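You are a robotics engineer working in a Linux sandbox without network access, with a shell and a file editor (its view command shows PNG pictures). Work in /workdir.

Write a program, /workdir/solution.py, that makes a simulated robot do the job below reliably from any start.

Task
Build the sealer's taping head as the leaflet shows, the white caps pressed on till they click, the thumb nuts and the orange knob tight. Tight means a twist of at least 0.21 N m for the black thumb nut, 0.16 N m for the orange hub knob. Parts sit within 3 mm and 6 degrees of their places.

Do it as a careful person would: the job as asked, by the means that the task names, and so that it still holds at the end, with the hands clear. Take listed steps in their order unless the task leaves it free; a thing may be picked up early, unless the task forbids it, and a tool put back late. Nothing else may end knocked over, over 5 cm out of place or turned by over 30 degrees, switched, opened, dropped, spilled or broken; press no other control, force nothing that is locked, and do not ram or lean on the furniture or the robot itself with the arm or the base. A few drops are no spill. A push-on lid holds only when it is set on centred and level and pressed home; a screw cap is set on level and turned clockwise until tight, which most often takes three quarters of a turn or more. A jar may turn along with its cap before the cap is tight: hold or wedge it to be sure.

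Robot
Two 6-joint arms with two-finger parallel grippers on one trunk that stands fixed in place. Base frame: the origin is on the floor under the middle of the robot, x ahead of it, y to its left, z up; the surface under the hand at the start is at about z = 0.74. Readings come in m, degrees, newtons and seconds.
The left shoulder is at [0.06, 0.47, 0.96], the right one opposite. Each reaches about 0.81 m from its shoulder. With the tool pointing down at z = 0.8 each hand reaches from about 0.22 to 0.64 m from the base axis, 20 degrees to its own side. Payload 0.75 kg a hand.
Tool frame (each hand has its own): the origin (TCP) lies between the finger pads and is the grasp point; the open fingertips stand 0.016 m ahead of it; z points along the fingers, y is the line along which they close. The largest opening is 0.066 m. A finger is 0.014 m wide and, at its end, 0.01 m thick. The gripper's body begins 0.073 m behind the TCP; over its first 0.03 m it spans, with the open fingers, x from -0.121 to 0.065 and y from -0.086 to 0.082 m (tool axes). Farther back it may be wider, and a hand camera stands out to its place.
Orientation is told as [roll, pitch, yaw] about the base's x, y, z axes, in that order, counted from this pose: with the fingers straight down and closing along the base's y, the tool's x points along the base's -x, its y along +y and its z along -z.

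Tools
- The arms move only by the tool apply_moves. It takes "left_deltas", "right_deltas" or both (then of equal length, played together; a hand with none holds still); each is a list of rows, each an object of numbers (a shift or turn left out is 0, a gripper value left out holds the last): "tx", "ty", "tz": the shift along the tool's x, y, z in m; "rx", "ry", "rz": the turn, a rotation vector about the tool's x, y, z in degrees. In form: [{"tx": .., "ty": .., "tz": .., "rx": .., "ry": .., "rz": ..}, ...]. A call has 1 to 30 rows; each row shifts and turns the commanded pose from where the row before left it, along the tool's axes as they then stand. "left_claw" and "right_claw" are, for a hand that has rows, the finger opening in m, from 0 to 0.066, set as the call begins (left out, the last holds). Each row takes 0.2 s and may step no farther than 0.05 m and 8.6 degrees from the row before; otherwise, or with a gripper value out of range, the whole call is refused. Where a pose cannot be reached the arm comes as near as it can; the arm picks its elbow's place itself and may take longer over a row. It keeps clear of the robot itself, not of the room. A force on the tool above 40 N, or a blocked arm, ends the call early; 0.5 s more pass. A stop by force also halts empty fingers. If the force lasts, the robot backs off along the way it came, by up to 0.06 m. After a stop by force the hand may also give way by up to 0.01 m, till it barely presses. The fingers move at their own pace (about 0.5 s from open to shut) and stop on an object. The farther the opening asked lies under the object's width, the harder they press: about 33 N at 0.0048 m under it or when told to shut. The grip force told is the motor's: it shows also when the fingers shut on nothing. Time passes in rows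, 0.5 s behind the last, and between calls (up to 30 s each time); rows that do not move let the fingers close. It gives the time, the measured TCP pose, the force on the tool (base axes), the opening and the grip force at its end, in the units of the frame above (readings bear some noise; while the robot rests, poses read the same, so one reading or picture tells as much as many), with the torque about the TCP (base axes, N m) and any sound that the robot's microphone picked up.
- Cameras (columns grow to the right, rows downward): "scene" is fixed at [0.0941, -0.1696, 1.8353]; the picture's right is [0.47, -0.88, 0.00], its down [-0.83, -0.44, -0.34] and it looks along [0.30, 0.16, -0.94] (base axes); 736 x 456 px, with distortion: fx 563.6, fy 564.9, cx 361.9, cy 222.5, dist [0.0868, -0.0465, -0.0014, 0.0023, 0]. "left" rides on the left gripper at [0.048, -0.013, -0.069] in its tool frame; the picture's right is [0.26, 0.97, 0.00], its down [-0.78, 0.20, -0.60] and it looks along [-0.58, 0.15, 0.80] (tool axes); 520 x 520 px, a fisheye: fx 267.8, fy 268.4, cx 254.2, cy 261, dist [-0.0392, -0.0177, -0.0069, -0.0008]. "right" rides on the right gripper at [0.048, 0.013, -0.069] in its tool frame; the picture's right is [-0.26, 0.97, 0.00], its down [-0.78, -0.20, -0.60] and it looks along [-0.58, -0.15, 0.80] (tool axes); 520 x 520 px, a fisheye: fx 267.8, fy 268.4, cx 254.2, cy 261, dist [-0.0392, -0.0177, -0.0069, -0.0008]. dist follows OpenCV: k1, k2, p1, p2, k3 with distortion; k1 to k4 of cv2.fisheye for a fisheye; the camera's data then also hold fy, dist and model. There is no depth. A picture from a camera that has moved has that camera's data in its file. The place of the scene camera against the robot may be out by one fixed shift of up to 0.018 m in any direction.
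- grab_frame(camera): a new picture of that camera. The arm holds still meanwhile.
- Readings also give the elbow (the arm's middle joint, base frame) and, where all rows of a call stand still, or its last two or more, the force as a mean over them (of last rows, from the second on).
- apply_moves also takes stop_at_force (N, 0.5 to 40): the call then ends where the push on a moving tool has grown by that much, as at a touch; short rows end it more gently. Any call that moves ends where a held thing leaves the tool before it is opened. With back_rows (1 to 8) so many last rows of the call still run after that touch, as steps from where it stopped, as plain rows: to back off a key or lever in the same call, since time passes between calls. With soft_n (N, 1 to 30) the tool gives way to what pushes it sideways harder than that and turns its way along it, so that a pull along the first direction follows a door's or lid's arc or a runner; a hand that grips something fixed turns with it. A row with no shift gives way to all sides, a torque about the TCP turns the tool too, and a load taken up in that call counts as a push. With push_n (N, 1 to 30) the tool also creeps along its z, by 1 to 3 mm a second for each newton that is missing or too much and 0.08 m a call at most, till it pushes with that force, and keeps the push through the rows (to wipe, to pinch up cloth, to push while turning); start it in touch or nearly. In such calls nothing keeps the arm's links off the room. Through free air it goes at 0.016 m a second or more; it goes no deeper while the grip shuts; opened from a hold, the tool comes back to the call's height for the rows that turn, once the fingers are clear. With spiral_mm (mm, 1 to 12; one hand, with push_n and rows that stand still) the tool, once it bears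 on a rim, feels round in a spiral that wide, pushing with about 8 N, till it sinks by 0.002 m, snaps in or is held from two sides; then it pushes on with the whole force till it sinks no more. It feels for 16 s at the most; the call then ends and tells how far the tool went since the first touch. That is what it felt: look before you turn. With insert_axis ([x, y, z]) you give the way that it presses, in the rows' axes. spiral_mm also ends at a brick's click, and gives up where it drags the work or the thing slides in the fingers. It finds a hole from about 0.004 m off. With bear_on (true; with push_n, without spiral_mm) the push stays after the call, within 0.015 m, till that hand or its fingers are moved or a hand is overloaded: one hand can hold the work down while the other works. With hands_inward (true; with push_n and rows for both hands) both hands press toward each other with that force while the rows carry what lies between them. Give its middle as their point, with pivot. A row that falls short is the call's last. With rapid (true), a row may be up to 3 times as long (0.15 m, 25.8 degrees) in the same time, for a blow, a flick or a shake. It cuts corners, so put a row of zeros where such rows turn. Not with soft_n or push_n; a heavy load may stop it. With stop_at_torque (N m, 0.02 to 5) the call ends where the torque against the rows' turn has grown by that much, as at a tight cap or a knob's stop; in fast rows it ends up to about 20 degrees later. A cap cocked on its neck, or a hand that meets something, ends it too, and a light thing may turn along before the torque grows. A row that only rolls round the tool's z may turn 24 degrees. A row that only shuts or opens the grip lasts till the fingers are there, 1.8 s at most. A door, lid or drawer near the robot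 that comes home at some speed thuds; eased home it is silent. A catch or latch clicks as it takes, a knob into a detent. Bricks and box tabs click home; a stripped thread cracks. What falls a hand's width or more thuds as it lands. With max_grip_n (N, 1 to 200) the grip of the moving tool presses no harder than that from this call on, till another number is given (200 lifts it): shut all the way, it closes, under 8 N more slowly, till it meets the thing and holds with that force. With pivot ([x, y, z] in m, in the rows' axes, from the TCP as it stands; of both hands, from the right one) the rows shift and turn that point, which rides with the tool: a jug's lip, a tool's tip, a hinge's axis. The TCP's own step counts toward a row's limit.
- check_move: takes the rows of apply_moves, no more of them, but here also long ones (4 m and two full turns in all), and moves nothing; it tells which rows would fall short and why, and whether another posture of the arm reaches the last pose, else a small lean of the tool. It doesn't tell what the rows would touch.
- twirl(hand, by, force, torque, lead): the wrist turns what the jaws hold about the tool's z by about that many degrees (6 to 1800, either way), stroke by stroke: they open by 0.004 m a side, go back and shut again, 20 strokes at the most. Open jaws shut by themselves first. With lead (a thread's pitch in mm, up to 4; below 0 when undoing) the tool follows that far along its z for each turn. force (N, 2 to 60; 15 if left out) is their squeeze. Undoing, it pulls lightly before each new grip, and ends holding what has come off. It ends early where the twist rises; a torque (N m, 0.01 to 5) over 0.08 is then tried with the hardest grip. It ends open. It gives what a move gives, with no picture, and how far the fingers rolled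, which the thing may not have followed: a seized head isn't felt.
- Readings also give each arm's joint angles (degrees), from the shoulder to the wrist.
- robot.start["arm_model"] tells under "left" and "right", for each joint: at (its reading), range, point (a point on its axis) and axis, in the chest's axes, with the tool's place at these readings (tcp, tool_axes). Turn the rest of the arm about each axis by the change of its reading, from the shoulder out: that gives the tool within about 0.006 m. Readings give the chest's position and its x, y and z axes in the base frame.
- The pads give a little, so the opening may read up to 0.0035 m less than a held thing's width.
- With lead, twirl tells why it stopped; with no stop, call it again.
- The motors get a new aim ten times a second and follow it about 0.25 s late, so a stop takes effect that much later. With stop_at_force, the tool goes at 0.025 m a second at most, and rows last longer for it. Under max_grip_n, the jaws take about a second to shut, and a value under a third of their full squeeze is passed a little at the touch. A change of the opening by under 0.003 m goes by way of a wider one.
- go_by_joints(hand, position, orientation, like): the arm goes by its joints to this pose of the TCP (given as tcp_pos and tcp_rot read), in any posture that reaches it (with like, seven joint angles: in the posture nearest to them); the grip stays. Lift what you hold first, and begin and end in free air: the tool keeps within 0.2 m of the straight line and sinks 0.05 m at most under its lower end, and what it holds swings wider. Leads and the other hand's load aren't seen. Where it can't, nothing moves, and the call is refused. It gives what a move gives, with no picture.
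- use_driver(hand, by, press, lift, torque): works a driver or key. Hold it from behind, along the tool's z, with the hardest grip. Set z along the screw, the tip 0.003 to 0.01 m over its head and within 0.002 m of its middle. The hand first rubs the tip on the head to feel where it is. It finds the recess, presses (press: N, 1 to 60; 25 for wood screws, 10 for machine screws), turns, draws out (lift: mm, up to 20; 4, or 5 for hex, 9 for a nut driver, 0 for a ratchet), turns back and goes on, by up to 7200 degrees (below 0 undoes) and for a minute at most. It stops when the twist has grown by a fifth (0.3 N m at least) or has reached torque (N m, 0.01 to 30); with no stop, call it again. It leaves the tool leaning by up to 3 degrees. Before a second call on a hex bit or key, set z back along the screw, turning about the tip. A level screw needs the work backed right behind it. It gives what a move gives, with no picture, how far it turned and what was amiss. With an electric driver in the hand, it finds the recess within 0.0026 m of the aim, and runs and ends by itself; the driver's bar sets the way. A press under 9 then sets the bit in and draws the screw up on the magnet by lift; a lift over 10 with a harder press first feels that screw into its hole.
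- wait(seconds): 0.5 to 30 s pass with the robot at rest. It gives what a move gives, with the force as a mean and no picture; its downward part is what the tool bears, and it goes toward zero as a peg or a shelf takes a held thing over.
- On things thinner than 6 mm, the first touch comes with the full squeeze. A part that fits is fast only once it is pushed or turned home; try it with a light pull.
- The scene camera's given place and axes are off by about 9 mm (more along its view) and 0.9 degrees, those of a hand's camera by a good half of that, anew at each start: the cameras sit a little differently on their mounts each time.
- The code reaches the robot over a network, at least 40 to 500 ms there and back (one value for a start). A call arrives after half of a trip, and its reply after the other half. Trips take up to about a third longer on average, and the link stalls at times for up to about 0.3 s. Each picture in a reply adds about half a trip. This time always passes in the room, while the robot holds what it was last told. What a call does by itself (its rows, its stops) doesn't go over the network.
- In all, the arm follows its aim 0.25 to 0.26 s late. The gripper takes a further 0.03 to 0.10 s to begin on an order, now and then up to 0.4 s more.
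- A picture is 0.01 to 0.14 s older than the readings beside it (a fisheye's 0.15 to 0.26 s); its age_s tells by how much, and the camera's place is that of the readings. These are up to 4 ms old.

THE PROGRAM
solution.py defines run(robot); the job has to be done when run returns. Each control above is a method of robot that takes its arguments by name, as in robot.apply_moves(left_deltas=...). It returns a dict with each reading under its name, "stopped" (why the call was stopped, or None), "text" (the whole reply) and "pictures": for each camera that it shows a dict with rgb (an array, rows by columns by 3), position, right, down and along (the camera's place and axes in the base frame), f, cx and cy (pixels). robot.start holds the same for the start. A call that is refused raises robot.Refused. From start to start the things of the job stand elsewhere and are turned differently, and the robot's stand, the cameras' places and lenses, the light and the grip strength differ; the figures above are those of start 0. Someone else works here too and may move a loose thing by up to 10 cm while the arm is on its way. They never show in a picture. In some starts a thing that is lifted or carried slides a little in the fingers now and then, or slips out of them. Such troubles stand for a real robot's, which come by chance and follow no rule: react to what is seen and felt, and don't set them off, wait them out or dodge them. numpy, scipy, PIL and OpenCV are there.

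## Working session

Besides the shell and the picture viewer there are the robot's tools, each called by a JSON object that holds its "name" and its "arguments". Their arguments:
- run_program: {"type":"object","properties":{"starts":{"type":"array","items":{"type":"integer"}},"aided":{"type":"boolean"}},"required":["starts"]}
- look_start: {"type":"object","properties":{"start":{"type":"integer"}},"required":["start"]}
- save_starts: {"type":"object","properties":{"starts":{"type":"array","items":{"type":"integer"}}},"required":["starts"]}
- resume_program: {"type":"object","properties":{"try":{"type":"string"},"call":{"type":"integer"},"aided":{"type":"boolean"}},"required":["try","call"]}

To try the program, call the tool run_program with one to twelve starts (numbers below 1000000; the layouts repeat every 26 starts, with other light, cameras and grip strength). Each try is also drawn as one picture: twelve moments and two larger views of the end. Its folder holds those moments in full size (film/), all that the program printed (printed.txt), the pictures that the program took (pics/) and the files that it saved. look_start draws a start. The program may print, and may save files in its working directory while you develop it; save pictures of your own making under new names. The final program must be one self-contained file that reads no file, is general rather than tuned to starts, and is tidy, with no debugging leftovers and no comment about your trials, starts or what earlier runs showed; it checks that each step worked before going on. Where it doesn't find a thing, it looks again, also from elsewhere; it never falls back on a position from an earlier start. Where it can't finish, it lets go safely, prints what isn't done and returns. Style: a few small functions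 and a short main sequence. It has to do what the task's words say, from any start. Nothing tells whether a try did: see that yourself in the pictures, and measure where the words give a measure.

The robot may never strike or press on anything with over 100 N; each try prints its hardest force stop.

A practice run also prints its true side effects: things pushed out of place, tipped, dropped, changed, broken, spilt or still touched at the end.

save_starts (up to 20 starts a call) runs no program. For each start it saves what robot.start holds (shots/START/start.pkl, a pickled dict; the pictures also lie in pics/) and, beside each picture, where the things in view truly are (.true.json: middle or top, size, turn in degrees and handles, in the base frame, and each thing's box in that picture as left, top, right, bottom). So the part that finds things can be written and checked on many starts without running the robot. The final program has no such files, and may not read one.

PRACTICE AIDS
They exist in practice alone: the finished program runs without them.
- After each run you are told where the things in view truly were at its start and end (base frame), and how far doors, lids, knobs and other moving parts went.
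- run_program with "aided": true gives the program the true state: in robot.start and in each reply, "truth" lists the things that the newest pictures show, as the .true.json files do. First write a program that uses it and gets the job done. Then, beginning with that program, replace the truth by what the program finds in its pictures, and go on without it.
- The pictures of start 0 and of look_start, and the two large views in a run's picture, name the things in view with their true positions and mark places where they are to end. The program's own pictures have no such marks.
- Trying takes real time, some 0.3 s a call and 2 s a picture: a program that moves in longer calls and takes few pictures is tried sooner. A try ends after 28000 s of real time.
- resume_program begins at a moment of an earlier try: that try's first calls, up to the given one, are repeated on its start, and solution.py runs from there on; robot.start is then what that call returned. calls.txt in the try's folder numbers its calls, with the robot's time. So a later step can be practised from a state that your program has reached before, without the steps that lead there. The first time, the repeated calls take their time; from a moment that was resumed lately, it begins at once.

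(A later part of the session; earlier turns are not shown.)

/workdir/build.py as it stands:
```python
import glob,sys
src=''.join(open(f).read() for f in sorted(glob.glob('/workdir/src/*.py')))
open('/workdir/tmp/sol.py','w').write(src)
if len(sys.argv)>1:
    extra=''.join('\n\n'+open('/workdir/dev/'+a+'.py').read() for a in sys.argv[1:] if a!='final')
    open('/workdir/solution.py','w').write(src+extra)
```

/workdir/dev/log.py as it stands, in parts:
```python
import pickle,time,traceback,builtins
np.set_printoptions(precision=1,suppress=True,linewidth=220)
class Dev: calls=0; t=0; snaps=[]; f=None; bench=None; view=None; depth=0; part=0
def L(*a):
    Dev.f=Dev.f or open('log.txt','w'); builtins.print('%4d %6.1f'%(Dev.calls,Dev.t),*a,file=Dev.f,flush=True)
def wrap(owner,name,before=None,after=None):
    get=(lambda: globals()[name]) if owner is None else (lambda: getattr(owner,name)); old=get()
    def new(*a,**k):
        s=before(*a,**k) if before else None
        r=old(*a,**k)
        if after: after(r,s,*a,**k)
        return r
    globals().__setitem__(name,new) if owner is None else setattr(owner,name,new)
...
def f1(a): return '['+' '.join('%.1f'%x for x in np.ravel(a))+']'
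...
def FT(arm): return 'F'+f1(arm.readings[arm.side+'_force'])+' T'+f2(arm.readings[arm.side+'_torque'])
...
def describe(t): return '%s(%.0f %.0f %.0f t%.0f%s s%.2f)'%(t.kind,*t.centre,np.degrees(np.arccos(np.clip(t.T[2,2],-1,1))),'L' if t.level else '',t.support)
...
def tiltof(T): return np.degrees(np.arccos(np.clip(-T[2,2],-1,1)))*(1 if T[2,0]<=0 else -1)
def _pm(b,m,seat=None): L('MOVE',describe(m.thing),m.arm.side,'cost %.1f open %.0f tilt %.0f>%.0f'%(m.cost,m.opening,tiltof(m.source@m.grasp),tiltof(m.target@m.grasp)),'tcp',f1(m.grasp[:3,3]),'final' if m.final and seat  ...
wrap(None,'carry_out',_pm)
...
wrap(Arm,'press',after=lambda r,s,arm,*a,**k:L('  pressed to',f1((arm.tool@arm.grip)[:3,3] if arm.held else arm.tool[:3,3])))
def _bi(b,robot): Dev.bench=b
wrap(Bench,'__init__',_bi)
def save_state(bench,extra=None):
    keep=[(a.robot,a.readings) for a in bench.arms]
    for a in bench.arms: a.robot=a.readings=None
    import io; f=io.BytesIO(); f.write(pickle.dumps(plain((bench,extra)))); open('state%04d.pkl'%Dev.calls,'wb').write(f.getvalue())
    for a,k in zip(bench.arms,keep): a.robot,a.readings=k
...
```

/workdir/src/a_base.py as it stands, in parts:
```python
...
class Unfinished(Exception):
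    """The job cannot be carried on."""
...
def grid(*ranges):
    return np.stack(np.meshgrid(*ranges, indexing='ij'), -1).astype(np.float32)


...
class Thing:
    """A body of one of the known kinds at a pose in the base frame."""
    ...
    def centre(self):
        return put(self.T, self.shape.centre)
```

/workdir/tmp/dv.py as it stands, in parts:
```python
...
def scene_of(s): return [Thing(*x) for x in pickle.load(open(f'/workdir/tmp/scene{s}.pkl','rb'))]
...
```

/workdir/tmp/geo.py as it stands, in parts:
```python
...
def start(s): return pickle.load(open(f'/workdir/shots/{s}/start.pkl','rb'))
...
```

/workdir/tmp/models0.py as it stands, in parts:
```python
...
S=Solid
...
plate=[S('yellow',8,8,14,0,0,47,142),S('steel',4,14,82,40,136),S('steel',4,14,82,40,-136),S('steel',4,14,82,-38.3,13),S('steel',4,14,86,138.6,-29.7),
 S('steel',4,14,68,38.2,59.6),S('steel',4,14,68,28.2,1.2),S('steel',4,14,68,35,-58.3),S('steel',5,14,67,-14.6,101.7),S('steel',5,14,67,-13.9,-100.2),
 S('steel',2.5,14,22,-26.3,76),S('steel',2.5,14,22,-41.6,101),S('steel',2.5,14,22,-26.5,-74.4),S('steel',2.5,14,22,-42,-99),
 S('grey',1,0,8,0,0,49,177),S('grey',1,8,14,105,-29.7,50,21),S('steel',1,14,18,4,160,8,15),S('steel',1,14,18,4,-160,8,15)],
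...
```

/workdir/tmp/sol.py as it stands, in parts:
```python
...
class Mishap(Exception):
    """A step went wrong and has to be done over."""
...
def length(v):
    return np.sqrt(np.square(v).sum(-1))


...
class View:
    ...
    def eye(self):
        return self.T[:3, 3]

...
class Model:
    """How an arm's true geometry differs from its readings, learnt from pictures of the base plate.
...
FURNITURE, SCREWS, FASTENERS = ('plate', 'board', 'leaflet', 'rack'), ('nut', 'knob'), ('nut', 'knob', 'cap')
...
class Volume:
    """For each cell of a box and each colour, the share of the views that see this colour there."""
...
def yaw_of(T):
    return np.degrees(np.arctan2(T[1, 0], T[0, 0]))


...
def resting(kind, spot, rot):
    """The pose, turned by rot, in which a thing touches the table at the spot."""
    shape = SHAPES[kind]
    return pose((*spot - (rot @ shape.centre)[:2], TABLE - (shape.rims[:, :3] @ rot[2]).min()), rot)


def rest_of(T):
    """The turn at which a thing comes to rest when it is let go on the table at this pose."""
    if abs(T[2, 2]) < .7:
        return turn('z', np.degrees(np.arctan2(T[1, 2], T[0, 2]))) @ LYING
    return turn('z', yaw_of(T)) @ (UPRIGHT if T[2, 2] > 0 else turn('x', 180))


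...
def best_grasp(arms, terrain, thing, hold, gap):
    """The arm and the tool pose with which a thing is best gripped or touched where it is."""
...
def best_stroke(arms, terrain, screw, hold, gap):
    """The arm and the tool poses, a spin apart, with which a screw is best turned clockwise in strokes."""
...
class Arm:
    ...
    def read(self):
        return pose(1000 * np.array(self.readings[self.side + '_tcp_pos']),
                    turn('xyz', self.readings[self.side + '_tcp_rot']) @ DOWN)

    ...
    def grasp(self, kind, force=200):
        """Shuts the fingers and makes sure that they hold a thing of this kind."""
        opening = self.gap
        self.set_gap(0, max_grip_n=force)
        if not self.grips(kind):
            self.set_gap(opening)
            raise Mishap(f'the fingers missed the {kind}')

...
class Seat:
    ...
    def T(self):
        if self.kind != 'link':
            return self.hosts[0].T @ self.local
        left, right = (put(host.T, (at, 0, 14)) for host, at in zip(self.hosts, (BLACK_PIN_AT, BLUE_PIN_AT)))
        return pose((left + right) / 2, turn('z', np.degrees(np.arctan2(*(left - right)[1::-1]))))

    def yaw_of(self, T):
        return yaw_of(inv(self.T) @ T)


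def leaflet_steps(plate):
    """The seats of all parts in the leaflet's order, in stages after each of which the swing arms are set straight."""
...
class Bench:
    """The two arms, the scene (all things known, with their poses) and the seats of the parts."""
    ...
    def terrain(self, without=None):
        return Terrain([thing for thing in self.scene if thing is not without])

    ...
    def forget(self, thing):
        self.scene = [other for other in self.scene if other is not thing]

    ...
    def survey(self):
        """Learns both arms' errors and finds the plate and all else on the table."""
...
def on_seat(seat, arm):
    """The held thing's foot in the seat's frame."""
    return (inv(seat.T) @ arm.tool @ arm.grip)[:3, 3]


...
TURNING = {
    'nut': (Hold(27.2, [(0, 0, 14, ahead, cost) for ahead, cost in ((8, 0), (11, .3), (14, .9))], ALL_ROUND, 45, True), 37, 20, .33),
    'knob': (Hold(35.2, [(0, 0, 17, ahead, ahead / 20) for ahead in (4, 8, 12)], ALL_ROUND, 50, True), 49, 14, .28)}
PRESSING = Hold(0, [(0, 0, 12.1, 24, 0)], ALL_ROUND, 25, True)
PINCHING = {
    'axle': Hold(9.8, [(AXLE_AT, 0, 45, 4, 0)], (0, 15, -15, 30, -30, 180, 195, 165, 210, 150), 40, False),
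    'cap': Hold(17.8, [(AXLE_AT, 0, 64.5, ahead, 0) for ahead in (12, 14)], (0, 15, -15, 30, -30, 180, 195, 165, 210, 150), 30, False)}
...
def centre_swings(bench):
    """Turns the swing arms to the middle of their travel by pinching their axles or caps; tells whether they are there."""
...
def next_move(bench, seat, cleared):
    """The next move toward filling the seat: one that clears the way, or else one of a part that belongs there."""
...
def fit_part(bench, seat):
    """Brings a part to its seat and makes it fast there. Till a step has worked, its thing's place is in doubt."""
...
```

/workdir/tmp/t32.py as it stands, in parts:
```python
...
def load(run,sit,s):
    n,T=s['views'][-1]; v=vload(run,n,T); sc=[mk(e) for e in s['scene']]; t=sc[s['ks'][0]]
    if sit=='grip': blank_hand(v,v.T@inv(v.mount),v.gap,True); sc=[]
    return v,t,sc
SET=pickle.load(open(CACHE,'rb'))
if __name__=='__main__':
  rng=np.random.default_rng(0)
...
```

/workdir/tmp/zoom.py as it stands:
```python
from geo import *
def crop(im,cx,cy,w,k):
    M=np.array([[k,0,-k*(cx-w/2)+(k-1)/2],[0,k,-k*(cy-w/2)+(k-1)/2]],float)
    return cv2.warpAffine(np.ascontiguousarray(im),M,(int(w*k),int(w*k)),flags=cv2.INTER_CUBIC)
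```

```bash
cd /workdir/tmp; cat > t30.py <<'EOF'
from dv import *
class FA:
    def __init__(s,side): s.side=side; s.model=Model(side,np.eye(4)); s.bad_poses=[]
def fake(S):
    b=object.__new__(Bench); b.arms=[FA('left'),FA('right')]; b.scene=S; b.plate=S[0]; b.phantoms=[]; b.stages=leaflet_steps(b.plate); P=S[0].T
    c=grid(*(np.arange(a,b_,3) for a,b_ in zip(Volume.LOW[:2],Volume.HIGH[:2]))); b.on_table=np.uint8((c[...,0]>P[0,3]-160)&(abs(c[...,1]-P[1,3])<645))
    def loose(kind):
        t=[t for t in b.scene if t.kind==kind and t.loose]
        if not t: raise Unfinished('none')
        return t
    b.loose=loose
    return b
def tilt(T): return np.degrees(np.arccos(-T[2,2]))*(1 if T[2,0]<=0 else -1)
def ang(t): return '' if t.T[2,2]>.95 else '(%.0f)'%np.degrees(np.arccos(t.T[2,2].clip(-1,1)))
def simulate(b,stop=None):
    o=''
    for k,seat in enumerate(b.seats):
        if k==stop: return seat
        cleared=[]; o+=' | '+seat.kind; t0=time.time()
        for n in range(7):
            try: m=next_move(b,seat,cleared)
            except Unfinished: o+=' NONE'; break
            t=m.thing
            if not np.isfinite(m.cost): o+=ang(t)+' FAIL'; break
            o+=' %s%s%s%.1f[%.0f>%.0f]'%('' if t.kind==seat.kind else '<'+t.kind+'>',ang(t),m.arm.side[0],m.cost,tilt(m.source@m.grasp),tilt(m.target@m.grasp))
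            t.T=m.target
            if m.final: break
            t.T=resting(t.kind,t.centre[:2],rest_of(t.T))
        b.forget(t); b.scene.append(seat.part); seat.done=True
        try:
            if seat.kind in SCREWS:
                arm,tools=best_stroke(b.arms,b.terrain(seat.part),seat.part,*TURNING[seat.kind][:2]); o+=' {%s %d t%.0f}'%(arm.side[0],15*len(tools)-15,tilt(tools[0]))
            if seat.kind=='cap':
                arm,tool=best_grasp(b.arms,b.terrain(seat.part),seat.part,PRESSING,0); o+=' {%s t%.0f}'%(arm.side[0],tilt(tool))
            if any(seat is st[-1] for st in b.stages):
                for sw in b.stages[0]:
                    hold=PINCHING['cap' if b.stages[1][-1].done else 'axle']; arm,tool=best_grasp(b.arms,b.terrain(),Thing(sw.kind,sw.T),hold,hold.width+24); o+=' {pinch %s t%.0f}'%(arm.side[0],tilt(tool))
        except (Mishap,Unfinished) as e: o+=' {FAIL %s}'%e
        if time.time()-t0>12: o+=' %.0fs'%(time.time()-t0)
    return o
if __name__=='__main__':
  for s in map(int,sys.argv[1:]):
    b=fake(scene_of(s)); t0=time.time(); o=simulate(b)
    print(s,b.plate.T[:2,3].round(),'%.0fs'%(time.time()-t0),o.replace(' roller',''),flush=True)
EOF
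export OMP_NUM_THREADS=1 OPENBLAS_NUM_THREADS=1; (timeout 550 python3 t30.py 5 6 13 14 16 17 > o1.txt 2>&1 &  timeout 550 python3 t30.py 18 19 20 21 22 24 > o2.txt 2>&1; wait); cat o1.txt o2.txt
```

```text
/workdir/tmp/t30.py:13: RuntimeWarning: invalid value encountered in arccos
  def tilt(T): return np.degrees(np.arccos(-T[2,2]))*(1 if T[2,0]<=0 else -1)
5 [431. -51.] 40s  | black arm l0.0[-0>0] | blue arm l4.2[-45>-45] {pinch l t0} {pinch r t0} | link l1.2[15>15] | red <cap>l0.8[-0>nan] r0.0[0>0] | black r0.0[0>0] | cap l0.5[nan>0] {l t0} 12s | cap (180)r10.2[-35>45] (90)l3.8[-30>60] {r t0} {pinch l t0} {pinch r t0} 13s | white r0.6[-20>-20] | brass r0.8[25>25] | white r0.0[5>5] | tube r1.7[35>35] | tube r0.0[-0>0] | tube r0.0[0>0] | cover l0.6[25>25] | nut r1.9[35>35] {l 195 t0} | nut r1.2[20>20] {r 195 t0} | nut r1.7[-25>-25] {r 195 t0} | hub r0.5[20>20] | roll l6.9[50>50] | knob r0.9[25>25] {r 105 t30} {pinch l t0} {pinch r t0}
6 [479.   0.] 93s  | black arm l0.0[0>0] | blue arm l5.9[-15>-15] l3.6[-40>-40] {pinch l t0} {pinch r t0} | link l1.1[-10>-10] | red r0.3[15>15] | black (108)r1.3[37>-35] | cap r1.1[15>15] {l t0} | cap r0.5[-0>0] {r t0} {pinch l t0} {pinch r t0} | white r2.3[40>40] | brass r0.8[25>25] | white r4.3[40>40] | tube r2.0[-0>0] l0.0[-5>-5] | tube r0.0[-5>-5] | tube r6.2[55>55] | cover l0.5[20>20] | nut r4.1[20>20] l1.2[20>20] {l 195 t5} 41s | nut (90)r2.7[35>-55] {r 195 t5} | nut (180)r14.7[-30>50] (90)r5.1[0>-10] (90)r2.6[40>-50] {l 135 t15} 21s | hub r2.8[40>40] | roll l6.9[50>50] | knob r2.8[40>40] {r 60 t50} {pinch l t0} {pinch r t0}
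13 [431. -50.] 14s  | black arm l0.0[0>0] | blue arm r0.0[0>0] {pinch l t0} {pinch r t0} | link l1.2[10>10] | red r0.0[-0>0] | black r0.0[0>0] | cap r0.5[0>0] {l t0} | cap r1.6[15>15] {r t0} {pinch l t0} {pinch r t0} | white r0.6[-20>-20] | brass r0.0[-5>-5] | white (90)r3.6[50>-40] | tube r1.7[35>35] | tube r0.0[-0>0] | tube r1.3[30>30] | cover l0.7[-15>-25] | nut r1.9[35>35] {l 195 t0} | nut r2.2[-16>0] {r 195 t0} | nut r2.3[35>35] {r 195 t0} | hub r0.5[20>20] | roll l7.8[30>30] r4.7[45>45] | knob (22)r2.6[-7>20] {r 105 t30} {pinch l t0} {pinch r t0}
14 [380.  -0.] 33s  | black arm l0.0[0>0] | blue arm l1.5[-25>-25] {pinch l t0} {pinch r t0} | link l0.6[5>5] | red r1.9[30>30] | black <brass>r0.0[-0>0] <cap>r1.5[0>0] r0.0[0>0] | cap r1.0[0>0] {l t0} | cap r1.1[0>0] {r t0} {pinch l t0} {pinch r t0} | white r0.7[-20>-20] | brass l0.3[-5>-5] | white r0.2[10>10] | tube r2.2[40>40] | tube r0.0[-5>-5] | tube (90)r6.7[-25>65] r0.0[0>0] | cover l0.1[13>5] | nut r2.6[40>40] {l 195 t0} | nut r0.2[0>0] {r 195 t0} | nut r0.2[0>0] {l 195 t0} | hub <roll>l0.3[15>15] r0.5[20>20] | roll l2.3[30>30] | knob r1.1[25>25] {r 120 t35} {pinch l t0} {pinch r t0}
16 [380.   0.] 19s  | black arm l0.0[-0>0] | blue arm l3.1[-20>-20] {pinch l t0} {pinch r t0} | link l0.6[5>5] | red r0.0[5>5] | black <cap>l1.5[-0>0] r0.0[-5>-5] | cap l0.5[0>0] {l t0} | cap r0.5[-0>0] {r t0} {pinch l t0} {pinch r t0} | white r0.7[-20>-20] | brass r0.1[-5>-5] | white r0.0[-0>0] | tube r2.2[40>40] | tube r0.0[-5>-5] | tube (90)r5.4[40>-50] | cover l0.0[2>-5] | nut r2.5[40>40] {l 195 t0} | nut r0.2[0>0] {r 195 t0} | nut (90)r2.8[-35>55] {r 195 t0} | hub r0.4[20>20] | roll l2.4[30>30] | knob r0.6[20>20] {r 120 t35} {pinch l t0} {pinch r t0}
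17 [430. -49.] 35s  | black arm l0.1[0>0] | blue arm <brass>r0.2[0>0] l4.0[0>0] r2.0[-40>-40] {pinch l t0} {pinch r t0} 13s | link l1.1[15>15] | red r0.0[0>0] | black r0.0[5>5] | cap r0.5[-0>0] {l t0} | cap r0.5[-0>0] {r t0} {pinch l t0} {pinch r t0} | white (90)r5.9[35>-55] | brass r0.0[-5>-5] | white (90)r6.6[10>10] (90)r3.9[40>-50] | tube r1.8[35>35] | tube r0.0[0>0] | tube r2.3[40>40] | cover l1.0[-25>-30] | nut r1.9[35>35] {l 195 t0} | nut r0.5[15>15] {r 195 t0} | nut r1.4[25>25] {r 195 t0} | hub <roll>l1.5[35>35] r0.5[20>20] | roll l6.4[50>50] | knob r0.7[20>20] {r 105 t30} {pinch l t0} {pinch r t0}
18 [431. -50.] 19s  | black arm l0.0[5>5] | blue arm l4.2[-40>-40] {pinch l t0} {pinch r t0} | link l1.1[15>15] | red r0.0[0>0] | black r0.0[0>0] | cap r0.5[0>0] {l t0} | cap r0.5[0>0] {r t0} {pinch l t0} {pinch r t0} | white r2.8[30>30] | brass r0.0[-5>-5] | white (90)r5.5[25>-65] | tube r1.9[35>35] | tube r0.0[-0>0] | tube r2.5[-35>-35] | cover l0.6[25>25] | nut r1.9[35>35] {l 195 t0} | nut r0.2[0>0] {r 195 t0} | nut r0.2[0>0] {r 195 t0} | hub <roll>l1.7[35>35] r0.5[20>20] | roll l7.1[0>0] r5.1[45>45] | knob r0.8[25>25] {r 105 t30} {pinch l t0} {pinch r t0}
19 [429. -49.] 34s  | black arm l0.0[0>0] | blue arm <white>r0.2[-0>0] l3.9[0>0] r1.9[-35>-35] {pinch l t0} {pinch r t0} | link l1.1[15>15] | red r2.5[40>40] | black r0.0[-0>0] | cap r0.5[-0>0] {l t0} | cap r0.7[-5>-5] {r t0} {pinch l t0} {pinch r t0} | white l0.4[-15>-15] | brass (90)r3.6[-35>55] | white r0.1[10>10] | tube r2.0[35>35] | tube (90)r4.0[-15>75] | tube (90)r6.9[25>-65] | cover l0.6[25>25] | nut r1.9[35>35] {l 195 t0} | nut r0.2[0>0] {r 195 t0} | nut r0.2[0>0] {r 195 t0} | hub r0.5[20>20] | roll l7.1[50>50] | knob r1.3[20>20] {r 105 t30} {pinch l t0} {pinch r t0}
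/workdir/tmp/t30.py:13: RuntimeWarning: invalid value encountered in arccos
  def tilt(T): return np.degrees(np.arccos(-T[2,2]))*(1 if T[2,0]<=0 else -1)
20 [381.  -1.] 59s  | black arm l0.0[0>0] | blue arm <brass>r0.2[0>0] r0.0[0>0] {pinch l t0} {pinch r t0} | link l0.5[-10>-10] | red r0.1[-10>-10] | black r0.0[0>0] | cap r1.4[-5>-5] {l t0} | cap <tube>r0.0[-0>0] <tube>l0.0[0>0] <brass>r0.2[0>0] <brass>r0.2[0>0] <nut>r2.2[10>10] <nut>r2.9[10>10] <hub>r0.5[15>15] {r t0} {pinch l t0} {pinch r t0} 34s | white r1.0[-20>-20] | brass r0.1[-10>-10] | white (90)r5.4[35>-55] | tube l0.0[0>nan] | tube r0.0[-0>0] | tube r2.3[35>35] | cover <nut>r1.0[10>10] l0.0[5>5] | nut r2.6[40>40] {l 195 t0} | nut r0.2[0>0] {r 195 t0} | nut r0.2[0>0] {l 195 t0} | hub NONE | roll l2.5[30>30] | knob r0.7[25>25] {r 120 t35} {pinch l t0} {pinch r t0}
21 [429. -51.] 26s  | black arm l0.0[-0>0] | blue arm <tube>r0.1[0>0] l4.4[45>45] {pinch l t0} {pinch r t0} | link l1.2[10>10] | red r2.8[45>45] | black r0.7[25>25] | cap r0.5[0>0] {l t0} | cap r0.5[0>0] {r t0} {pinch l t0} {pinch r t0} | white r0.6[-15>-15] | brass r2.7[40>40] | white (90)r3.2[50>-40] | tube l0.1[5>5] | tube r0.0[0>0] | tube r1.6[35>35] | cover l0.6[25>25] | nut r1.9[35>35] {l 195 t0} | nut r0.2[0>0] {r 195 t0} | nut r0.2[0>0] {r 195 t0} | hub r0.5[20>20] | roll l7.0[50>50] | knob r1.3[20>20] {r 105 t30} {pinch l t0} {pinch r t0}
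22 [431.  50.] 28s  | black arm <nut>l0.2[-0>0] l0.0[0>0] | blue arm l1.0[-20>-20] {pinch l t0} {pinch l t0} | link l0.7[-10>-10] | red r2.1[40>40] | black r0.1[-8>5] | cap r1.3[20>20] {l t0} | cap r0.5[0>0] {l t0} {pinch l t0} {pinch l t0} | white r2.6[40>40] | brass (90)r6.1[-25>65] | white r0.3[15>15] | tube r2.5[20>20] l0.0[0>0] | tube r0.0[-0>0] | tube r2.4[-40>-40] | cover l0.1[-10>0] | nut l0.9[20>20] {l 195 t0} | nut r0.2[0>0] {r 195 t0} | nut r0.7[15>15] {l 195 t0} | hub r2.3[40>40] | roll l2.6[30>30] | knob r3.2[45>45] {l 75 t40} {pinch l t0} {pinch l t0}
24 [431. -50.] 15s  | black arm l0.0[-0>0] | blue arm l4.0[0>0] r2.0[-40>-40] {pinch l t0} {pinch r t0} | link l1.1[15>15] | red r0.5[9>25] | black r0.0[0>0] | cap r0.8[0>0] {l t0} | cap r0.5[-0>0] {r t0} {pinch l t0} {pinch r t0} | white r0.6[-20>-20] | brass r0.5[20>20] | white r0.0[-0>0] | tube r1.7[35>35] | tube r0.0[-0>0] | tube r0.0[5>5] | cover l0.8[-32>-25] | nut r2.0[24>35] {l 195 t0} | nut r0.2[-0>0] {r 195 t0} | nut r0.9[15>15] {r 195 t-5} | hub <roll>l1.7[35>35] r0.5[20>20] | roll l7.3[20>20] r4.6[45>45] | knob (38)r3.3[-20>20] {r 105 t30} {pinch l t0} {pinch r t0}
```

```bash
cd /workdir; python3 - <<'EOF'
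s=open('dev/log.py').read()
a,b=s.index("def _pm("),s.index("def _bi(")
s=s[:a]+'''def _pm(b,m,seat):
    if m.arm is None: return L('MOVE none',describe(m.thing))
    L('MOVE',describe(m.thing),m.arm.side,'cost %.1f open %.0f tilt %.0f>%.0f'%(m.cost,m.opening,tiltof(m.source@m.grasp),tiltof(m.target@m.grasp)),'tcp',f1(m.grasp[:3,3]),'final' if m.final else 'via',f1(m.target[:3,3]))
wrap(None,'carry_out',_pm)
def note(name,owner=None): wrap(owner,name,lambda *a,**k:L(' '+name.upper()))
for n in('put_down','aim_at','lower','recover','set_aside','examine','tighten','press_home','centre_swings','reach_for','stand_back'): note(n)
for n in('search_near','search_all'): note(n,Bench)
def _mi(self,*a): Exception.__init__(self,*a); L('MISHAP',*a,'<',' < '.join(f.name for f in traceback.extract_stack()[-2:-9:-1] if f.name!='new'))
Mishap.__init__=_mi
wrap(None,'examine',after=lambda r,s,b,seat,*a:L('DONE' if seat.done else 'ON' if seat.part in b.scene else 'NOT ON',seat.kind))
for n in('slip_on','start_thread'): wrap(None,n,lambda arm,seat,w,n=n:L(' '+n.upper(),w,f1(on_seat(seat,arm))),lambda r,s,arm,seat,w:L('  ->',r,f1(on_seat(seat,arm)),FT(arm)))
wrap(None,'lower',after=lambda r,s,arm,seat,d:L('  lowered',f1(on_seat(seat,arm)),'for %.0f'%d,FT(arm)))
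wrap(None,'turn_once',after=lambda r,s,arm,seat,tools,force,**k:L('  stroke n%d f%.0f'%(len(tools),force),'stop' if k else '','->',r))
wrap(None,'centre_swings',after=lambda r,s,b:L('CENTRED' if r else 'NOT CENTRED',*['%.1f'%x.yaw_of(x.part.T) for x in b.stages[0]]))
wrap(Arm,'push',after=lambda r,s,arm,*a,**k:L('  pushed to',f1((arm.tool@arm.grip)[:3,3] if arm.held else arm.tool[:3,3]),FT(arm)))
def _nm(r,t,*a):
    if time.process_time()-t>10: L('  planned in %.0fs'%(time.process_time()-t))
wrap(None,'next_move',lambda *a:time.process_time(),_nm)
def _fp(b,seat):
    save_state(b)
    if Dev.t>Dev.limit: raise KeyboardInterrupt
wrap(None,'fit_part',_fp)
def _cap(arm,*a,**k):
    if Dev.t>Dev.limit+300: raise KeyboardInterrupt
wrap(Arm,'call',_cap)
def print(*a): L('PRINT',*a,traceback.format_exc() if sys.exc_info()[0] else ''); builtins.print(*a)
'''+s[b:]
s=s.replace("import pickle,time,traceback,builtins","import pickle,time,traceback,builtins,sys").replace("part=0","part=0; limit=4500")
open('dev/log.py','w').write(s)
open('build.py','w').write('''import glob,sys,pickle
src=''.join(open(f).read() for f in sorted(glob.glob('/workdir/src/*.py')))
open('/workdir/tmp/sol.py','w').write(src)
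if len(sys.argv)>1:
    extra=''.join('\\n\\n'+open('/workdir/dev/'+a+'.py').read() for a in sys.argv[1:] if a!='final')
    if 'FINGERPRINTS' in extra:
        F={tuple(pickle.load(open(f,'rb'))['left_tcp_pos']):int(f.split('/')[-2]) for f in glob.glob('/workdir/shots/*/start.pkl')}
        extra=extra.replace('FINGERPRINTS',repr(F))
    open('/workdir/solution.py','w').write(src+extra)
''')
open('dev/try3.py','w').write('''def which(robot):
    F=FINGERPRINTS; return F[min(F,key=lambda p:length(np.array(p)-robot.start['left_tcp_pos']))]
def run(robot):
    Dev.limit=1250
    try:
        bench=Bench(robot); bench.survey(); S=bench.seats; n=which(robot); L('START',n)
        plan=[0,1,'c',2,3,4,5,6,'c',7,8,9,10,11,12] if n in(5,6,17,22) else [17,18,19,10,11,12,13,14,15,16] if n in(13,14) else [10,11,12,13,14,17,18,19,15,16]
        for k in plan:
            try: centre_swings(bench) if k=='c' else fit_part(bench,S[k])
            except Unfinished as e:
                L('UNFINISHED',e)
                if S[k].kind not in('nut','cap','white roller','brass roller','knob','roll'): break
    except KeyboardInterrupt: L('TIME')
    except Exception: print('crash')
''')
EOF
python3 build.py log try3; python3 - <<'EOF'
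import re,ast
s=open('/workdir/solution.py').read(); ast.parse(s)
F=eval(re.search(r'F=(\{.*?\});',s).group(1)); print(len(F))
import sys; sys.path.insert(0,'/workdir'); import os; os.chdir('/tmp'); import solution
EOF
```

```text
28
```

{"name": "run_program", "arguments": {"starts": [5,6,17,22,13,14,2,16]}}

```text
start 5: the program ran to its end; ended at 195 s after 76 calls; force stops 0; side effects: th arm front is still touched; th arm front does not stay where it was left; picture: runs/015_start5/film.png
truly, at the start (base frame, m): black swing arm middle [0.438, 0.219, 0.773], turned 175.0 degrees; red rubber roller middle [0.465, -0.472, 0.775], turned -47.0 degrees; blue swing arm middle [0.312, 0.21, 0.773], turned -76.0 degrees; black rubber roller middle [0.377, -0.558, 0.765], turned 174.0 degrees; link bar middle [0.499, 0.294, 0.76], turned 16.0 degrees; white guide roller middle [0.324, -0.169, 0.767], turned -156.0 degrees; knurled brass roller middle [0.698, -0.347, 0.767], turned 68.0 degrees; white guide roller middle [0.625, -0.431, 0.777], turned -26.0 degrees; spacer tube middle [0.398, -0.458, 0.78], turned -7.0 degrees; spacer tube middle [0.318, -0.417, 0.78], turned 49.0 degrees; spacer tube middle [0.515, -0.567, 0.77], turned -69.0 degrees; yellow cover plate middle [0.494, 0.42, 0.773], turned 12.0 degrees; tape hub middle [0.54, -0.188, 0.773], turned -121.0 degrees; small tape roll middle [0.595, 0.076, 0.764], turned -58.0 degrees; axle cap middle [0.313, 0.013, 0.747], turned 102.0 degrees; axle cap middle [0.367, -0.247, 0.747], turned 131.0 degrees
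truly, at the end (base frame, m): black swing arm middle [0.393, 0.036, 0.868], turned -148.0 degrees; red rubber roller middle [0.465, -0.472, 0.775], turned -47.0 degrees; blue swing arm middle [0.312, 0.21, 0.773], turned -76.0 degrees; black rubber roller middle [0.377, -0.558, 0.765], turned 174.0 degrees; link bar middle [0.499, 0.294, 0.76], turned 16.0 degrees; white guide roller middle [0.324, -0.169, 0.767], turned -156.0 degrees; knurled brass roller middle [0.698, -0.347, 0.767], turned 68.0 degrees; white guide roller middle [0.625, -0.431, 0.777], turned -26.0 degrees; spacer tube middle [0.398, -0.458, 0.78], turned -7.0 degrees; spacer tube middle [0.318, -0.417, 0.78], turned 49.0 degrees; spacer tube middle [0.515, -0.567, 0.77], turned -69.0 degrees; yellow cover plate middle [0.494, 0.42, 0.773], turned 12.0 degrees; tape hub middle [0.54, -0.188, 0.773], turned -121.0 degrees; small tape roll middle [0.595, 0.076, 0.764], turned -58.0 degrees; axle cap middle [0.313, 0.013, 0.747], turned 102.0 degrees; axle cap middle [0.367, -0.247, 0.747], turned 131.0 degrees
crash

start 6: the program ran to its end; ended at 216 s after 77 calls; force stops 0; side effects: th arm front is still touched; picture: runs/015_start6/film.png
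truly, at the start (base frame, m): black swing arm middle [0.496, 0.213, 0.773], turned 9.0 degrees; red rubber roller middle [0.436, -0.319, 0.775], turned 176.0 degrees; blue swing arm middle [0.66, 0.256, 0.773], turned 19.0 degrees; black rubber roller middle [0.44, -0.218, 0.77], turned 47.0 degrees; link bar middle [0.439, 0.337, 0.76], turned -9.0 degrees; white guide roller middle [0.775, -0.345, 0.767], turned -24.0 degrees; knurled brass roller middle [0.381, -0.119, 0.767], turned 83.0 degrees; white guide roller middle [0.448, -0.517, 0.767], turned 175.0 degrees; spacer tube middle [0.487, -0.33, 0.78], turned -9.0 degrees; spacer tube middle [0.489, -0.424, 0.78], turned 174.0 degrees; spacer tube middle [0.787, -0.277, 0.77], turned 89.0 degrees; yellow cover plate middle [0.46, 0.489, 0.773], turned 161.0 degrees; tape hub middle [0.631, -0.1, 0.773], turned 22.0 degrees; small tape roll middle [0.656, 0.127, 0.764], turned 3.0 degrees; axle cap middle [0.382, -0.49, 0.747], turned -60.0 degrees; axle cap middle [0.599, -0.504, 0.747], turned -167.0 degrees
truly, at the end (base frame, m): black swing arm middle [0.443, 0.087, 0.867], turned -148.0 degrees; red rubber roller middle [0.436, -0.319, 0.775], turned 176.0 degrees; blue swing arm middle [0.66, 0.256, 0.773], turned 19.0 degrees; black rubber roller middle [0.44, -0.218, 0.77], turned 47.0 degrees; link bar middle [0.439, 0.337, 0.76], turned -9.0 degrees; white guide roller middle [0.775, -0.345, 0.767], turned -24.0 degrees; knurled brass roller middle [0.381, -0.119, 0.767], turned 83.0 degrees; white guide roller middle [0.448, -0.517, 0.767], turned 175.0 degrees; spacer tube middle [0.487, -0.33, 0.78], turned -9.0 degrees; spacer tube middle [0.787, -0.277, 0.77], turned 89.0 degrees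; yellow cover plate middle [0.46, 0.489, 0.773], turned 161.0 degrees; tape hub middle [0.631, -0.1, 0.773], turned 22.0 degrees; small tape roll middle [0.656, 0.127, 0.764], turned 3.0 degrees; axle cap middle [0.382, -0.49, 0.747], turned -60.0 degrees; axle cap middle [0.599, -0.504, 0.747], turned -167.0 degrees; black thumb nut middle [0.702, -0.284, 0.748], turned -163.0 degrees
crash

start 17: the program ran to its end; ended at 208 s after 77 calls; force stops 0; side effects: th arm front is still touched; th arm front does not stay where it was left; picture: runs/015_start17/film.png
truly, at the start (base frame, m): black swing arm middle [0.353, 0.176, 0.773], turned 25.0 degrees; red rubber roller middle [0.544, -0.31, 0.775], turned 94.0 degrees; blue swing arm middle [0.53, 0.147, 0.773], turned -52.0 degrees; black rubber roller middle [0.619, -0.555, 0.765], turned -150.0 degrees; link bar middle [0.533, 0.282, 0.76], turned -19.0 degrees; white guide roller middle [0.528, -0.212, 0.751], turned -108.0 degrees; knurled brass roller middle [0.331, -0.121, 0.767], turned 17.0 degrees; white guide roller middle [0.502, -0.247, 0.751], turned -174.0 degrees; spacer tube middle [0.386, -0.383, 0.78], turned 173.0 degrees; spacer tube middle [0.755, -0.431, 0.77], turned 6.0 degrees; spacer tube middle [0.387, -0.21, 0.782], turned 30.0 degrees; yellow cover plate middle [0.624, 0.425, 0.772], turned -43.0 degrees; tape hub middle [0.599, -0.143, 0.773], turned -92.0 degrees; small tape roll middle [0.579, 0.008, 0.764], turned -101.0 degrees; axle cap middle [0.408, -0.433, 0.757], turned 179.0 degrees; axle cap middle [0.436, -0.554, 0.747], turned -3.0 degrees
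truly, at the end (base frame, m): black swing arm middle [0.394, 0.036, 0.868], turned -140.0 degrees; red rubber roller middle [0.544, -0.31, 0.775], turned 94.0 degrees; blue swing arm middle [0.53, 0.147, 0.773], turned -52.0 degrees; black rubber roller middle [0.619, -0.555, 0.765], turned -150.0 degrees; link bar middle [0.533, 0.282, 0.76], turned -19.0 degrees; white guide roller middle [0.528, -0.212, 0.751], turned -108.0 degrees; knurled brass roller middle [0.331, -0.121, 0.767], turned 17.0 degrees; white guide roller middle [0.502, -0.247, 0.751], turned -174.0 degrees; spacer tube middle [0.386, -0.383, 0.78], turned 173.0 degrees; spacer tube middle [0.755, -0.431, 0.77], turned 6.0 degrees; spacer tube middle [0.387, -0.21, 0.782], turned 30.0 degrees; yellow cover plate middle [0.624, 0.425, 0.772], turned -43.0 degrees; tape hub middle [0.599, -0.143, 0.773], turned -92.0 degrees; small tape roll middle [0.579, 0.008, 0.764], turned -101.0 degrees; axle cap middle [0.408, -0.433, 0.757], turned 179.0 degrees; axle cap middle [0.436, -0.554, 0.747], turned -3.0 degrees
crash

start 22: the program ran to its end; ended at 232 s after 73 calls; force stops 0; side effects: th nut0 is still touched; th nut0 does not stay where it was left; picture: runs/015_start22/film.png
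truly, at the start (base frame, m): black swing arm middle [0.382, 0.247, 0.773], turned -148.0 degrees; red rubber roller middle [0.743, -0.315, 0.765], turned 18.0 degrees; blue swing arm middle [0.528, 0.284, 0.773], turned 158.0 degrees; black rubber roller middle [0.443, -0.151, 0.77], turned -60.0 degrees; link bar middle [0.384, 0.353, 0.76], turned -2.0 degrees; white guide roller middle [0.344, -0.256, 0.777], turned -15.0 degrees; knurled brass roller middle [0.639, -0.418, 0.754], turned -177.0 degrees; white guide roller middle [0.414, -0.446, 0.767], turned -14.0 degrees; spacer tube middle [0.639, -0.224, 0.78], turned -70.0 degrees; spacer tube middle [0.318, -0.459, 0.77], turned 79.0 degrees; spacer tube middle [0.763, -0.425, 0.77], turned -128.0 degrees; yellow cover plate middle [0.351, 0.539, 0.77], turned 86.0 degrees; tape hub middle [0.564, -0.084, 0.773], turned 83.0 degrees; small tape roll middle [0.578, 0.152, 0.764], turned 160.0 degrees; axle cap middle [0.286, -0.21, 0.747], turned -74.0 degrees; axle cap middle [0.417, -0.211, 0.757], turned -33.0 degrees
truly, at the end (base frame, m): black swing arm middle [0.382, 0.247, 0.773], turned -148.0 degrees; red rubber roller middle [0.743, -0.315, 0.765], turned 18.0 degrees; blue swing arm middle [0.528, 0.284, 0.773], turned 158.0 degrees; black rubber roller middle [0.443, -0.151, 0.77], turned -60.0 degrees; link bar middle [0.384, 0.353, 0.76], turned -2.0 degrees; white guide roller middle [0.344, -0.256, 0.777], turned -15.0 degrees; knurled brass roller middle [0.639, -0.418, 0.754], turned -177.0 degrees; white guide roller middle [0.414, -0.446, 0.767], turned -14.0 degrees; spacer tube middle [0.639, -0.224, 0.78], turned -70.0 degrees; spacer tube middle [0.318, -0.459, 0.77],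 turned 79.0 degrees; spacer tube middle [0.763, -0.425, 0.77], turned -128.0 degrees; yellow cover plate middle [0.351, 0.539, 0.77], turned 86.0 degrees; tape hub middle [0.564, -0.084, 0.773], turned 83.0 degrees; small tape roll middle [0.578, 0.152, 0.764], turned 160.0 degrees; axle cap middle [0.286, -0.21, 0.747], turned -74.0 degrees; axle cap middle [0.417, -0.211, 0.757], turned -33.0 degrees
crash

start 13: the program ran to its end; ended at 245 s after 87 calls; force stops 0; side effects: th hub is still touched; picture: runs/015_start13/film.png
truly, at the start (base frame, m): black swing arm middle [0.482, 0.171, 0.773], turned -16.0 degrees; red rubber roller middle [0.449, -0.537, 0.765], turned 108.0 degrees; blue swing arm middle [0.341, 0.06, 0.773], turned 54.0 degrees; black rubber roller middle [0.447, -0.451, 0.775], turned 58.0 degrees; link bar middle [0.446, 0.276, 0.76], turned -9.0 degrees; white guide roller middle [0.37, -0.433, 0.777], turned 166.0 degrees; knurled brass roller middle [0.35, -0.535, 0.767], turned 142.0 degrees; white guide roller middle [0.578, -0.511, 0.751], turned 179.0 degrees; spacer tube middle [0.284, -0.41, 0.77], turned 39.0 degrees; spacer tube middle [0.422, -0.354, 0.78], turned -78.0 degrees; spacer tube middle [0.727, -0.388, 0.77], turned -80.0 degrees; yellow cover plate middle [0.528, 0.437, 0.77], turned -5.0 degrees; tape hub middle [0.578, -0.172, 0.773], turned -89.0 degrees; small tape roll middle [0.585, 0.044, 0.764], turned 86.0 degrees; axle cap middle [0.311, -0.075, 0.747], turned -108.0 degrees; axle cap middle [0.485, -0.372, 0.757], turned -136.0 degrees
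truly, at the end (base frame, m): black swing arm middle [0.482, 0.171, 0.773], turned -16.0 degrees; red rubber roller middle [0.449, -0.537, 0.765], turned 108.0 degrees; blue swing arm middle [0.341, 0.06, 0.773], turned 54.0 degrees; black rubber roller middle [0.447, -0.451, 0.775], turned 58.0 degrees; link bar middle [0.446, 0.276, 0.76], turned -9.0 degrees; knurled brass roller middle [0.35, -0.535, 0.767], turned 142.0 degrees; white guide roller middle [0.578, -0.511, 0.751], turned 179.0 degrees; spacer tube middle [0.727, -0.388, 0.77], turned -80.0 degrees; yellow cover plate middle [0.528, 0.437, 0.77], turned -5.0 degrees; tape hub middle [0.563, -0.08, 0.884], turned -45.0 degrees; small tape roll middle [0.585, 0.044, 0.764], turned 86.0 degrees; axle cap middle [0.311, -0.075, 0.747], turned -108.0 degrees; axle cap middle [0.485, -0.372, 0.757], turned -136.0 degrees; black thumb nut middle [0.721, -0.254, 0.748], turned 37.0 degrees; black thumb nut middle [0.496, -0.201, 0.752], turned -84.0 degrees; black thumb nut middle [0.318, -0.236, 0.748], turned -168.0 degrees
crash

start 14: the program ran to its end; ended at 210 s after 76 calls; force stops 0; side effects: th roll is still touched; th roll does not stay where it was left; picture: runs/015_start14/film.png
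truly, at the start (base frame, m): black swing arm middle [0.296, 0.122, 0.773], turned -74.0 degrees; red rubber roller middle [0.734, -0.344, 0.765], turned 112.0 degrees; blue swing arm middle [0.494, 0.216, 0.773], turned 15.0 degrees; black rubber roller middle [0.517, -0.487, 0.765], turned -85.0 degrees; link bar middle [0.549, 0.315, 0.76], turned 0.0 degrees; white guide roller middle [0.626, -0.28, 0.767], turned -176.0 degrees; knurled brass roller middle [0.281, -0.028, 0.767], turned 9.0 degrees; white guide roller middle [0.355, -0.203, 0.767], turned 26.0 degrees; spacer tube middle [0.289, -0.465, 0.77], turned 26.0 degrees; spacer tube middle [0.626, -0.377, 0.747], turned -92.0 degrees; spacer tube middle [0.601, -0.156, 0.77], turned 124.0 degrees; yellow cover plate middle [0.601, 0.474, 0.772], turned -157.0 degrees; tape hub middle [0.505, -0.126, 0.773], turned -105.0 degrees; small tape roll middle [0.541, 0.056, 0.764], turned -93.0 degrees; axle cap middle [0.277, -0.208, 0.747], turned -72.0 degrees; axle cap middle [0.302, -0.109, 0.747], turned -123.0 degrees
truly, at the end (base frame, m): black swing arm middle [0.296, 0.122, 0.773], turned -74.0 degrees; red rubber roller middle [0.734, -0.344, 0.765], turned 112.0 degrees; blue swing arm middle [0.494, 0.216, 0.773], turned 15.0 degrees; black rubber roller middle [0.517, -0.487, 0.765], turned -85.0 degrees; link bar middle [0.549, 0.315, 0.76], turned 0.0 degrees; white guide roller middle [0.626, -0.28, 0.767], turned -176.0 degrees; knurled brass roller middle [0.281, -0.028, 0.767], turned 9.0 degrees; white guide roller middle [0.355, -0.203, 0.767], turned 26.0 degrees; spacer tube middle [0.289, -0.465, 0.77], turned 26.0 degrees; spacer tube middle [0.626, -0.377, 0.747], turned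 -92.0 degrees; spacer tube middle [0.601, -0.156, 0.77], turned 124.0 degrees; yellow cover plate middle [0.601, 0.474, 0.772], turned -157.0 degrees; tape hub middle [0.505, -0.126, 0.773], turned -105.0 degrees; small tape roll middle [0.579, 0.12, 0.785], turned -92.0 degrees; axle cap middle [0.277, -0.208, 0.747], turned -72.0 degrees; axle cap middle [0.302, -0.109, 0.747], turned -123.0 degrees
crash

start 2: the program ran to its end; ended at 215 s after 81 calls; force stops 0; side effects: th spacer0 is still touched; picture: runs/015_start2/film.png
truly, at the start (base frame, m): black swing arm middle [0.326, 0.337, 0.773], turned 19.0 degrees; red rubber roller middle [0.533, 0.158, 0.765], turned 82.0 degrees; blue swing arm middle [0.285, 0.137, 0.773], turned -44.0 degrees; black rubber roller middle [0.304, -0.415, 0.765], turned 113.0 degrees; link bar middle [0.48, 0.418, 0.76], turned -10.0 degrees; white guide roller middle [0.628, -0.187, 0.767], turned 98.0 degrees; knurled brass roller middle [0.282, -0.003, 0.767], turned -144.0 degrees; white guide roller middle [0.39, -0.264, 0.777], turned -33.0 degrees; spacer tube middle [0.293, -0.148, 0.78], turned -166.0 degrees; spacer tube middle [0.633, -0.313, 0.77], turned -149.0 degrees; spacer tube middle [0.335, -0.308, 0.78], turned 168.0 degrees; yellow cover plate middle [0.488, 0.556, 0.773], turned 17.0 degrees; tape hub middle [0.481, -0.038, 0.773], turned 41.0 degrees; small tape roll middle [0.535, 0.292, 0.764], turned -33.0 degrees; axle cap middle [0.287, 0.054, 0.747], turned 156.0 degrees; axle cap middle [0.403, -0.215, 0.757], turned 153.0 degrees
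truly, at the end (base frame, m): black swing arm middle [0.326, 0.337, 0.773], turned 19.0 degrees; red rubber roller middle [0.533, 0.158, 0.765], turned 82.0 degrees; blue swing arm middle [0.285, 0.137, 0.773], turned -44.0 degrees; black rubber roller middle [0.304, -0.415, 0.765], turned 113.0 degrees; link bar middle [0.48, 0.418, 0.76], turned -10.0 degrees; white guide roller middle [0.628, -0.187, 0.767], turned 98.0 degrees; knurled brass roller middle [0.282, -0.003, 0.767], turned -144.0 degrees; white guide roller middle [0.39, -0.264, 0.777], turned -33.0 degrees; spacer tube middle [0.417, 0.233, 0.88], turned -47.0 degrees; spacer tube middle [0.633, -0.313, 0.77], turned -149.0 degrees; spacer tube middle [0.335, -0.308, 0.78], turned 168.0 degrees; yellow cover plate middle [0.488, 0.556, 0.773], turned 17.0 degrees; tape hub middle [0.481, -0.038, 0.773], turned 41.0 degrees; small tape roll middle [0.535, 0.292, 0.764], turned -33.0 degrees; axle cap middle [0.287, 0.054, 0.747], turned 156.0 degrees; axle cap middle [0.403, -0.215, 0.757], turned 153.0 degrees
crash

start 16: the program ran to its end; ended at 199 s after 74 calls; force stops 0; side effects: th spacer2 is still touched; picture: runs/015_start16/film.png
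truly, at the start (base frame, m): black swing arm middle [0.384, 0.225, 0.773], turned 171.0 degrees; red rubber roller middle [0.369, -0.509, 0.765], turned -57.0 degrees; blue swing arm middle [0.566, 0.238, 0.773], turned 10.0 degrees; black rubber roller middle [0.63, -0.478, 0.765], turned -161.0 degrees; link bar middle [0.382, 0.311, 0.76], turned -11.0 degrees; white guide roller middle [0.277, -0.259, 0.777], turned 84.0 degrees; knurled brass roller middle [0.28, -0.142, 0.767], turned 15.0 degrees; white guide roller middle [0.265, -0.314, 0.777], turned 119.0 degrees; spacer tube middle [0.387, -0.206, 0.758], turned 1.0 degrees; spacer tube middle [0.552, -0.183, 0.77], turned 116.0 degrees; spacer tube middle [0.463, -0.117, 0.77], turned 21.0 degrees; yellow cover plate middle [0.405, 0.497, 0.769], turned 8.0 degrees; tape hub middle [0.555, -0.092, 0.773], turned -58.0 degrees; small tape roll middle [0.537, 0.099, 0.764], turned 137.0 degrees; axle cap middle [0.504, -0.286, 0.757], turned -178.0 degrees; axle cap middle [0.261, -0.046, 0.747], turned 113.0 degrees
truly, at the end (base frame, m): black swing arm middle [0.384, 0.225, 0.773], turned 171.0 degrees; red rubber roller middle [0.369, -0.509, 0.765], turned -57.0 degrees; blue swing arm middle [0.566, 0.238, 0.773], turned 10.0 degrees; black rubber roller middle [0.63, -0.478, 0.765], turned -161.0 degrees; link bar middle [0.382, 0.311, 0.76], turned -11.0 degrees; white guide roller middle [0.277, -0.259, 0.777], turned 84.0 degrees; knurled brass roller middle [0.28, -0.142, 0.767], turned 15.0 degrees; white guide roller middle [0.265, -0.314, 0.777], turned 119.0 degrees; spacer tube middle [0.387, -0.206, 0.758], turned 1.0 degrees; spacer tube middle [0.552, -0.183, 0.77], turned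 116.0 degrees; spacer tube middle [0.417, 0.136, 0.882], turned -18.0 degrees; yellow cover plate middle [0.405, 0.497, 0.769], turned 8.0 degrees; tape hub middle [0.555, -0.092, 0.773], turned -58.0 degrees; small tape roll middle [0.537, 0.099, 0.764], turned 137.0 degrees; axle cap middle [0.504, -0.286, 0.757], turned -178.0 degrees; axle cap middle [0.261, -0.046, 0.747], turned 113.0 degrees
crash
```

```bash
cd /workdir; tail -n 22 runs/015_start5/log.txt | cut -c1-200; for s in 22 14; do tail -n 6 runs/015_start$s/log.txt | cut -c1-200; done
```

```text
  File "solution.py", line 1892, in carry_out
    put_on(bench, move.arm, seat, inv(seat.T) @ move.target)
    ~~~~~~^^^^^^^^^^^^^^^^^^^^^^^^^^^^^^^^^^^^^^^^^^^^^^^^^^
  File "solution.py", line 1734, in put_on
    if aim_at(bench, arm, seat, offset) and (start_thread if seat.kind in SCREWS else slip_on)(arm, seat, width):
       ~~~~~~^^^^^^^^^^^^^^^^^^^^^^^^^^
  File "solution.py", line 1969, in new
    r=old(*a,**k)
  File "solution.py", line 1683, in aim_at
    views.append(bench.look_at_work(arm))
                 ~~~~~~~~~~~~~~~~~~^^^^^
  File "solution.py", line 1595, in look_at_work
    if arm.held and not arm.check_grip(view):
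                        ~~~~~~~~~~~~~~^^^^^^
  File "solution.py", line 1254, in check_grip
    thing.support = search_fit([thing], [view], [], (1.5, .5, 1.5, 1, 3, 2), pads, slips[1:], doubt=.8)
                    ~~~~~~~~~~^^^^^^^^^^^^^^^^^^^^^^^^^^^^^^^^^^^^^^^^^^^^^^^^^^^^^^^^^^^^^^^^^^^^^^^^^
  File "solution.py", line 1970, in new
    if after: after(r,s,*a,**k)
              ~~~~~^^^^^^^^^^^^
TypeError: _ft() got an unexpected keyword argument 'doubt'

                    ~~~~~~~~~~^^^^^^^^^^^^^^^^^^^^^^^^^^^^^^^^^^^^^^^^^^^^^^^^^^^^^^^^^^^^^^^^^^^^^^^^^
  File "solution.py", line 1970, in new
    if after: after(r,s,*a,**k)
              ~~~~~^^^^^^^^^^^^
TypeError: _ft() got an unexpected keyword argument 'doubt'

                    ~~~~~~~~~~^^^^^^^^^^^^^^^^^^^^^^^^^^^^^^^^^^^^^^^^^^^^^^^^^^^^^^^^^^^^^^^^^^^^^^^^^
  File "solution.py", line 1970, in new
    if after: after(r,s,*a,**k)
              ~~~~~^^^^^^^^^^^^
TypeError: _ft() got an unexpected keyword argument 'doubt'
```

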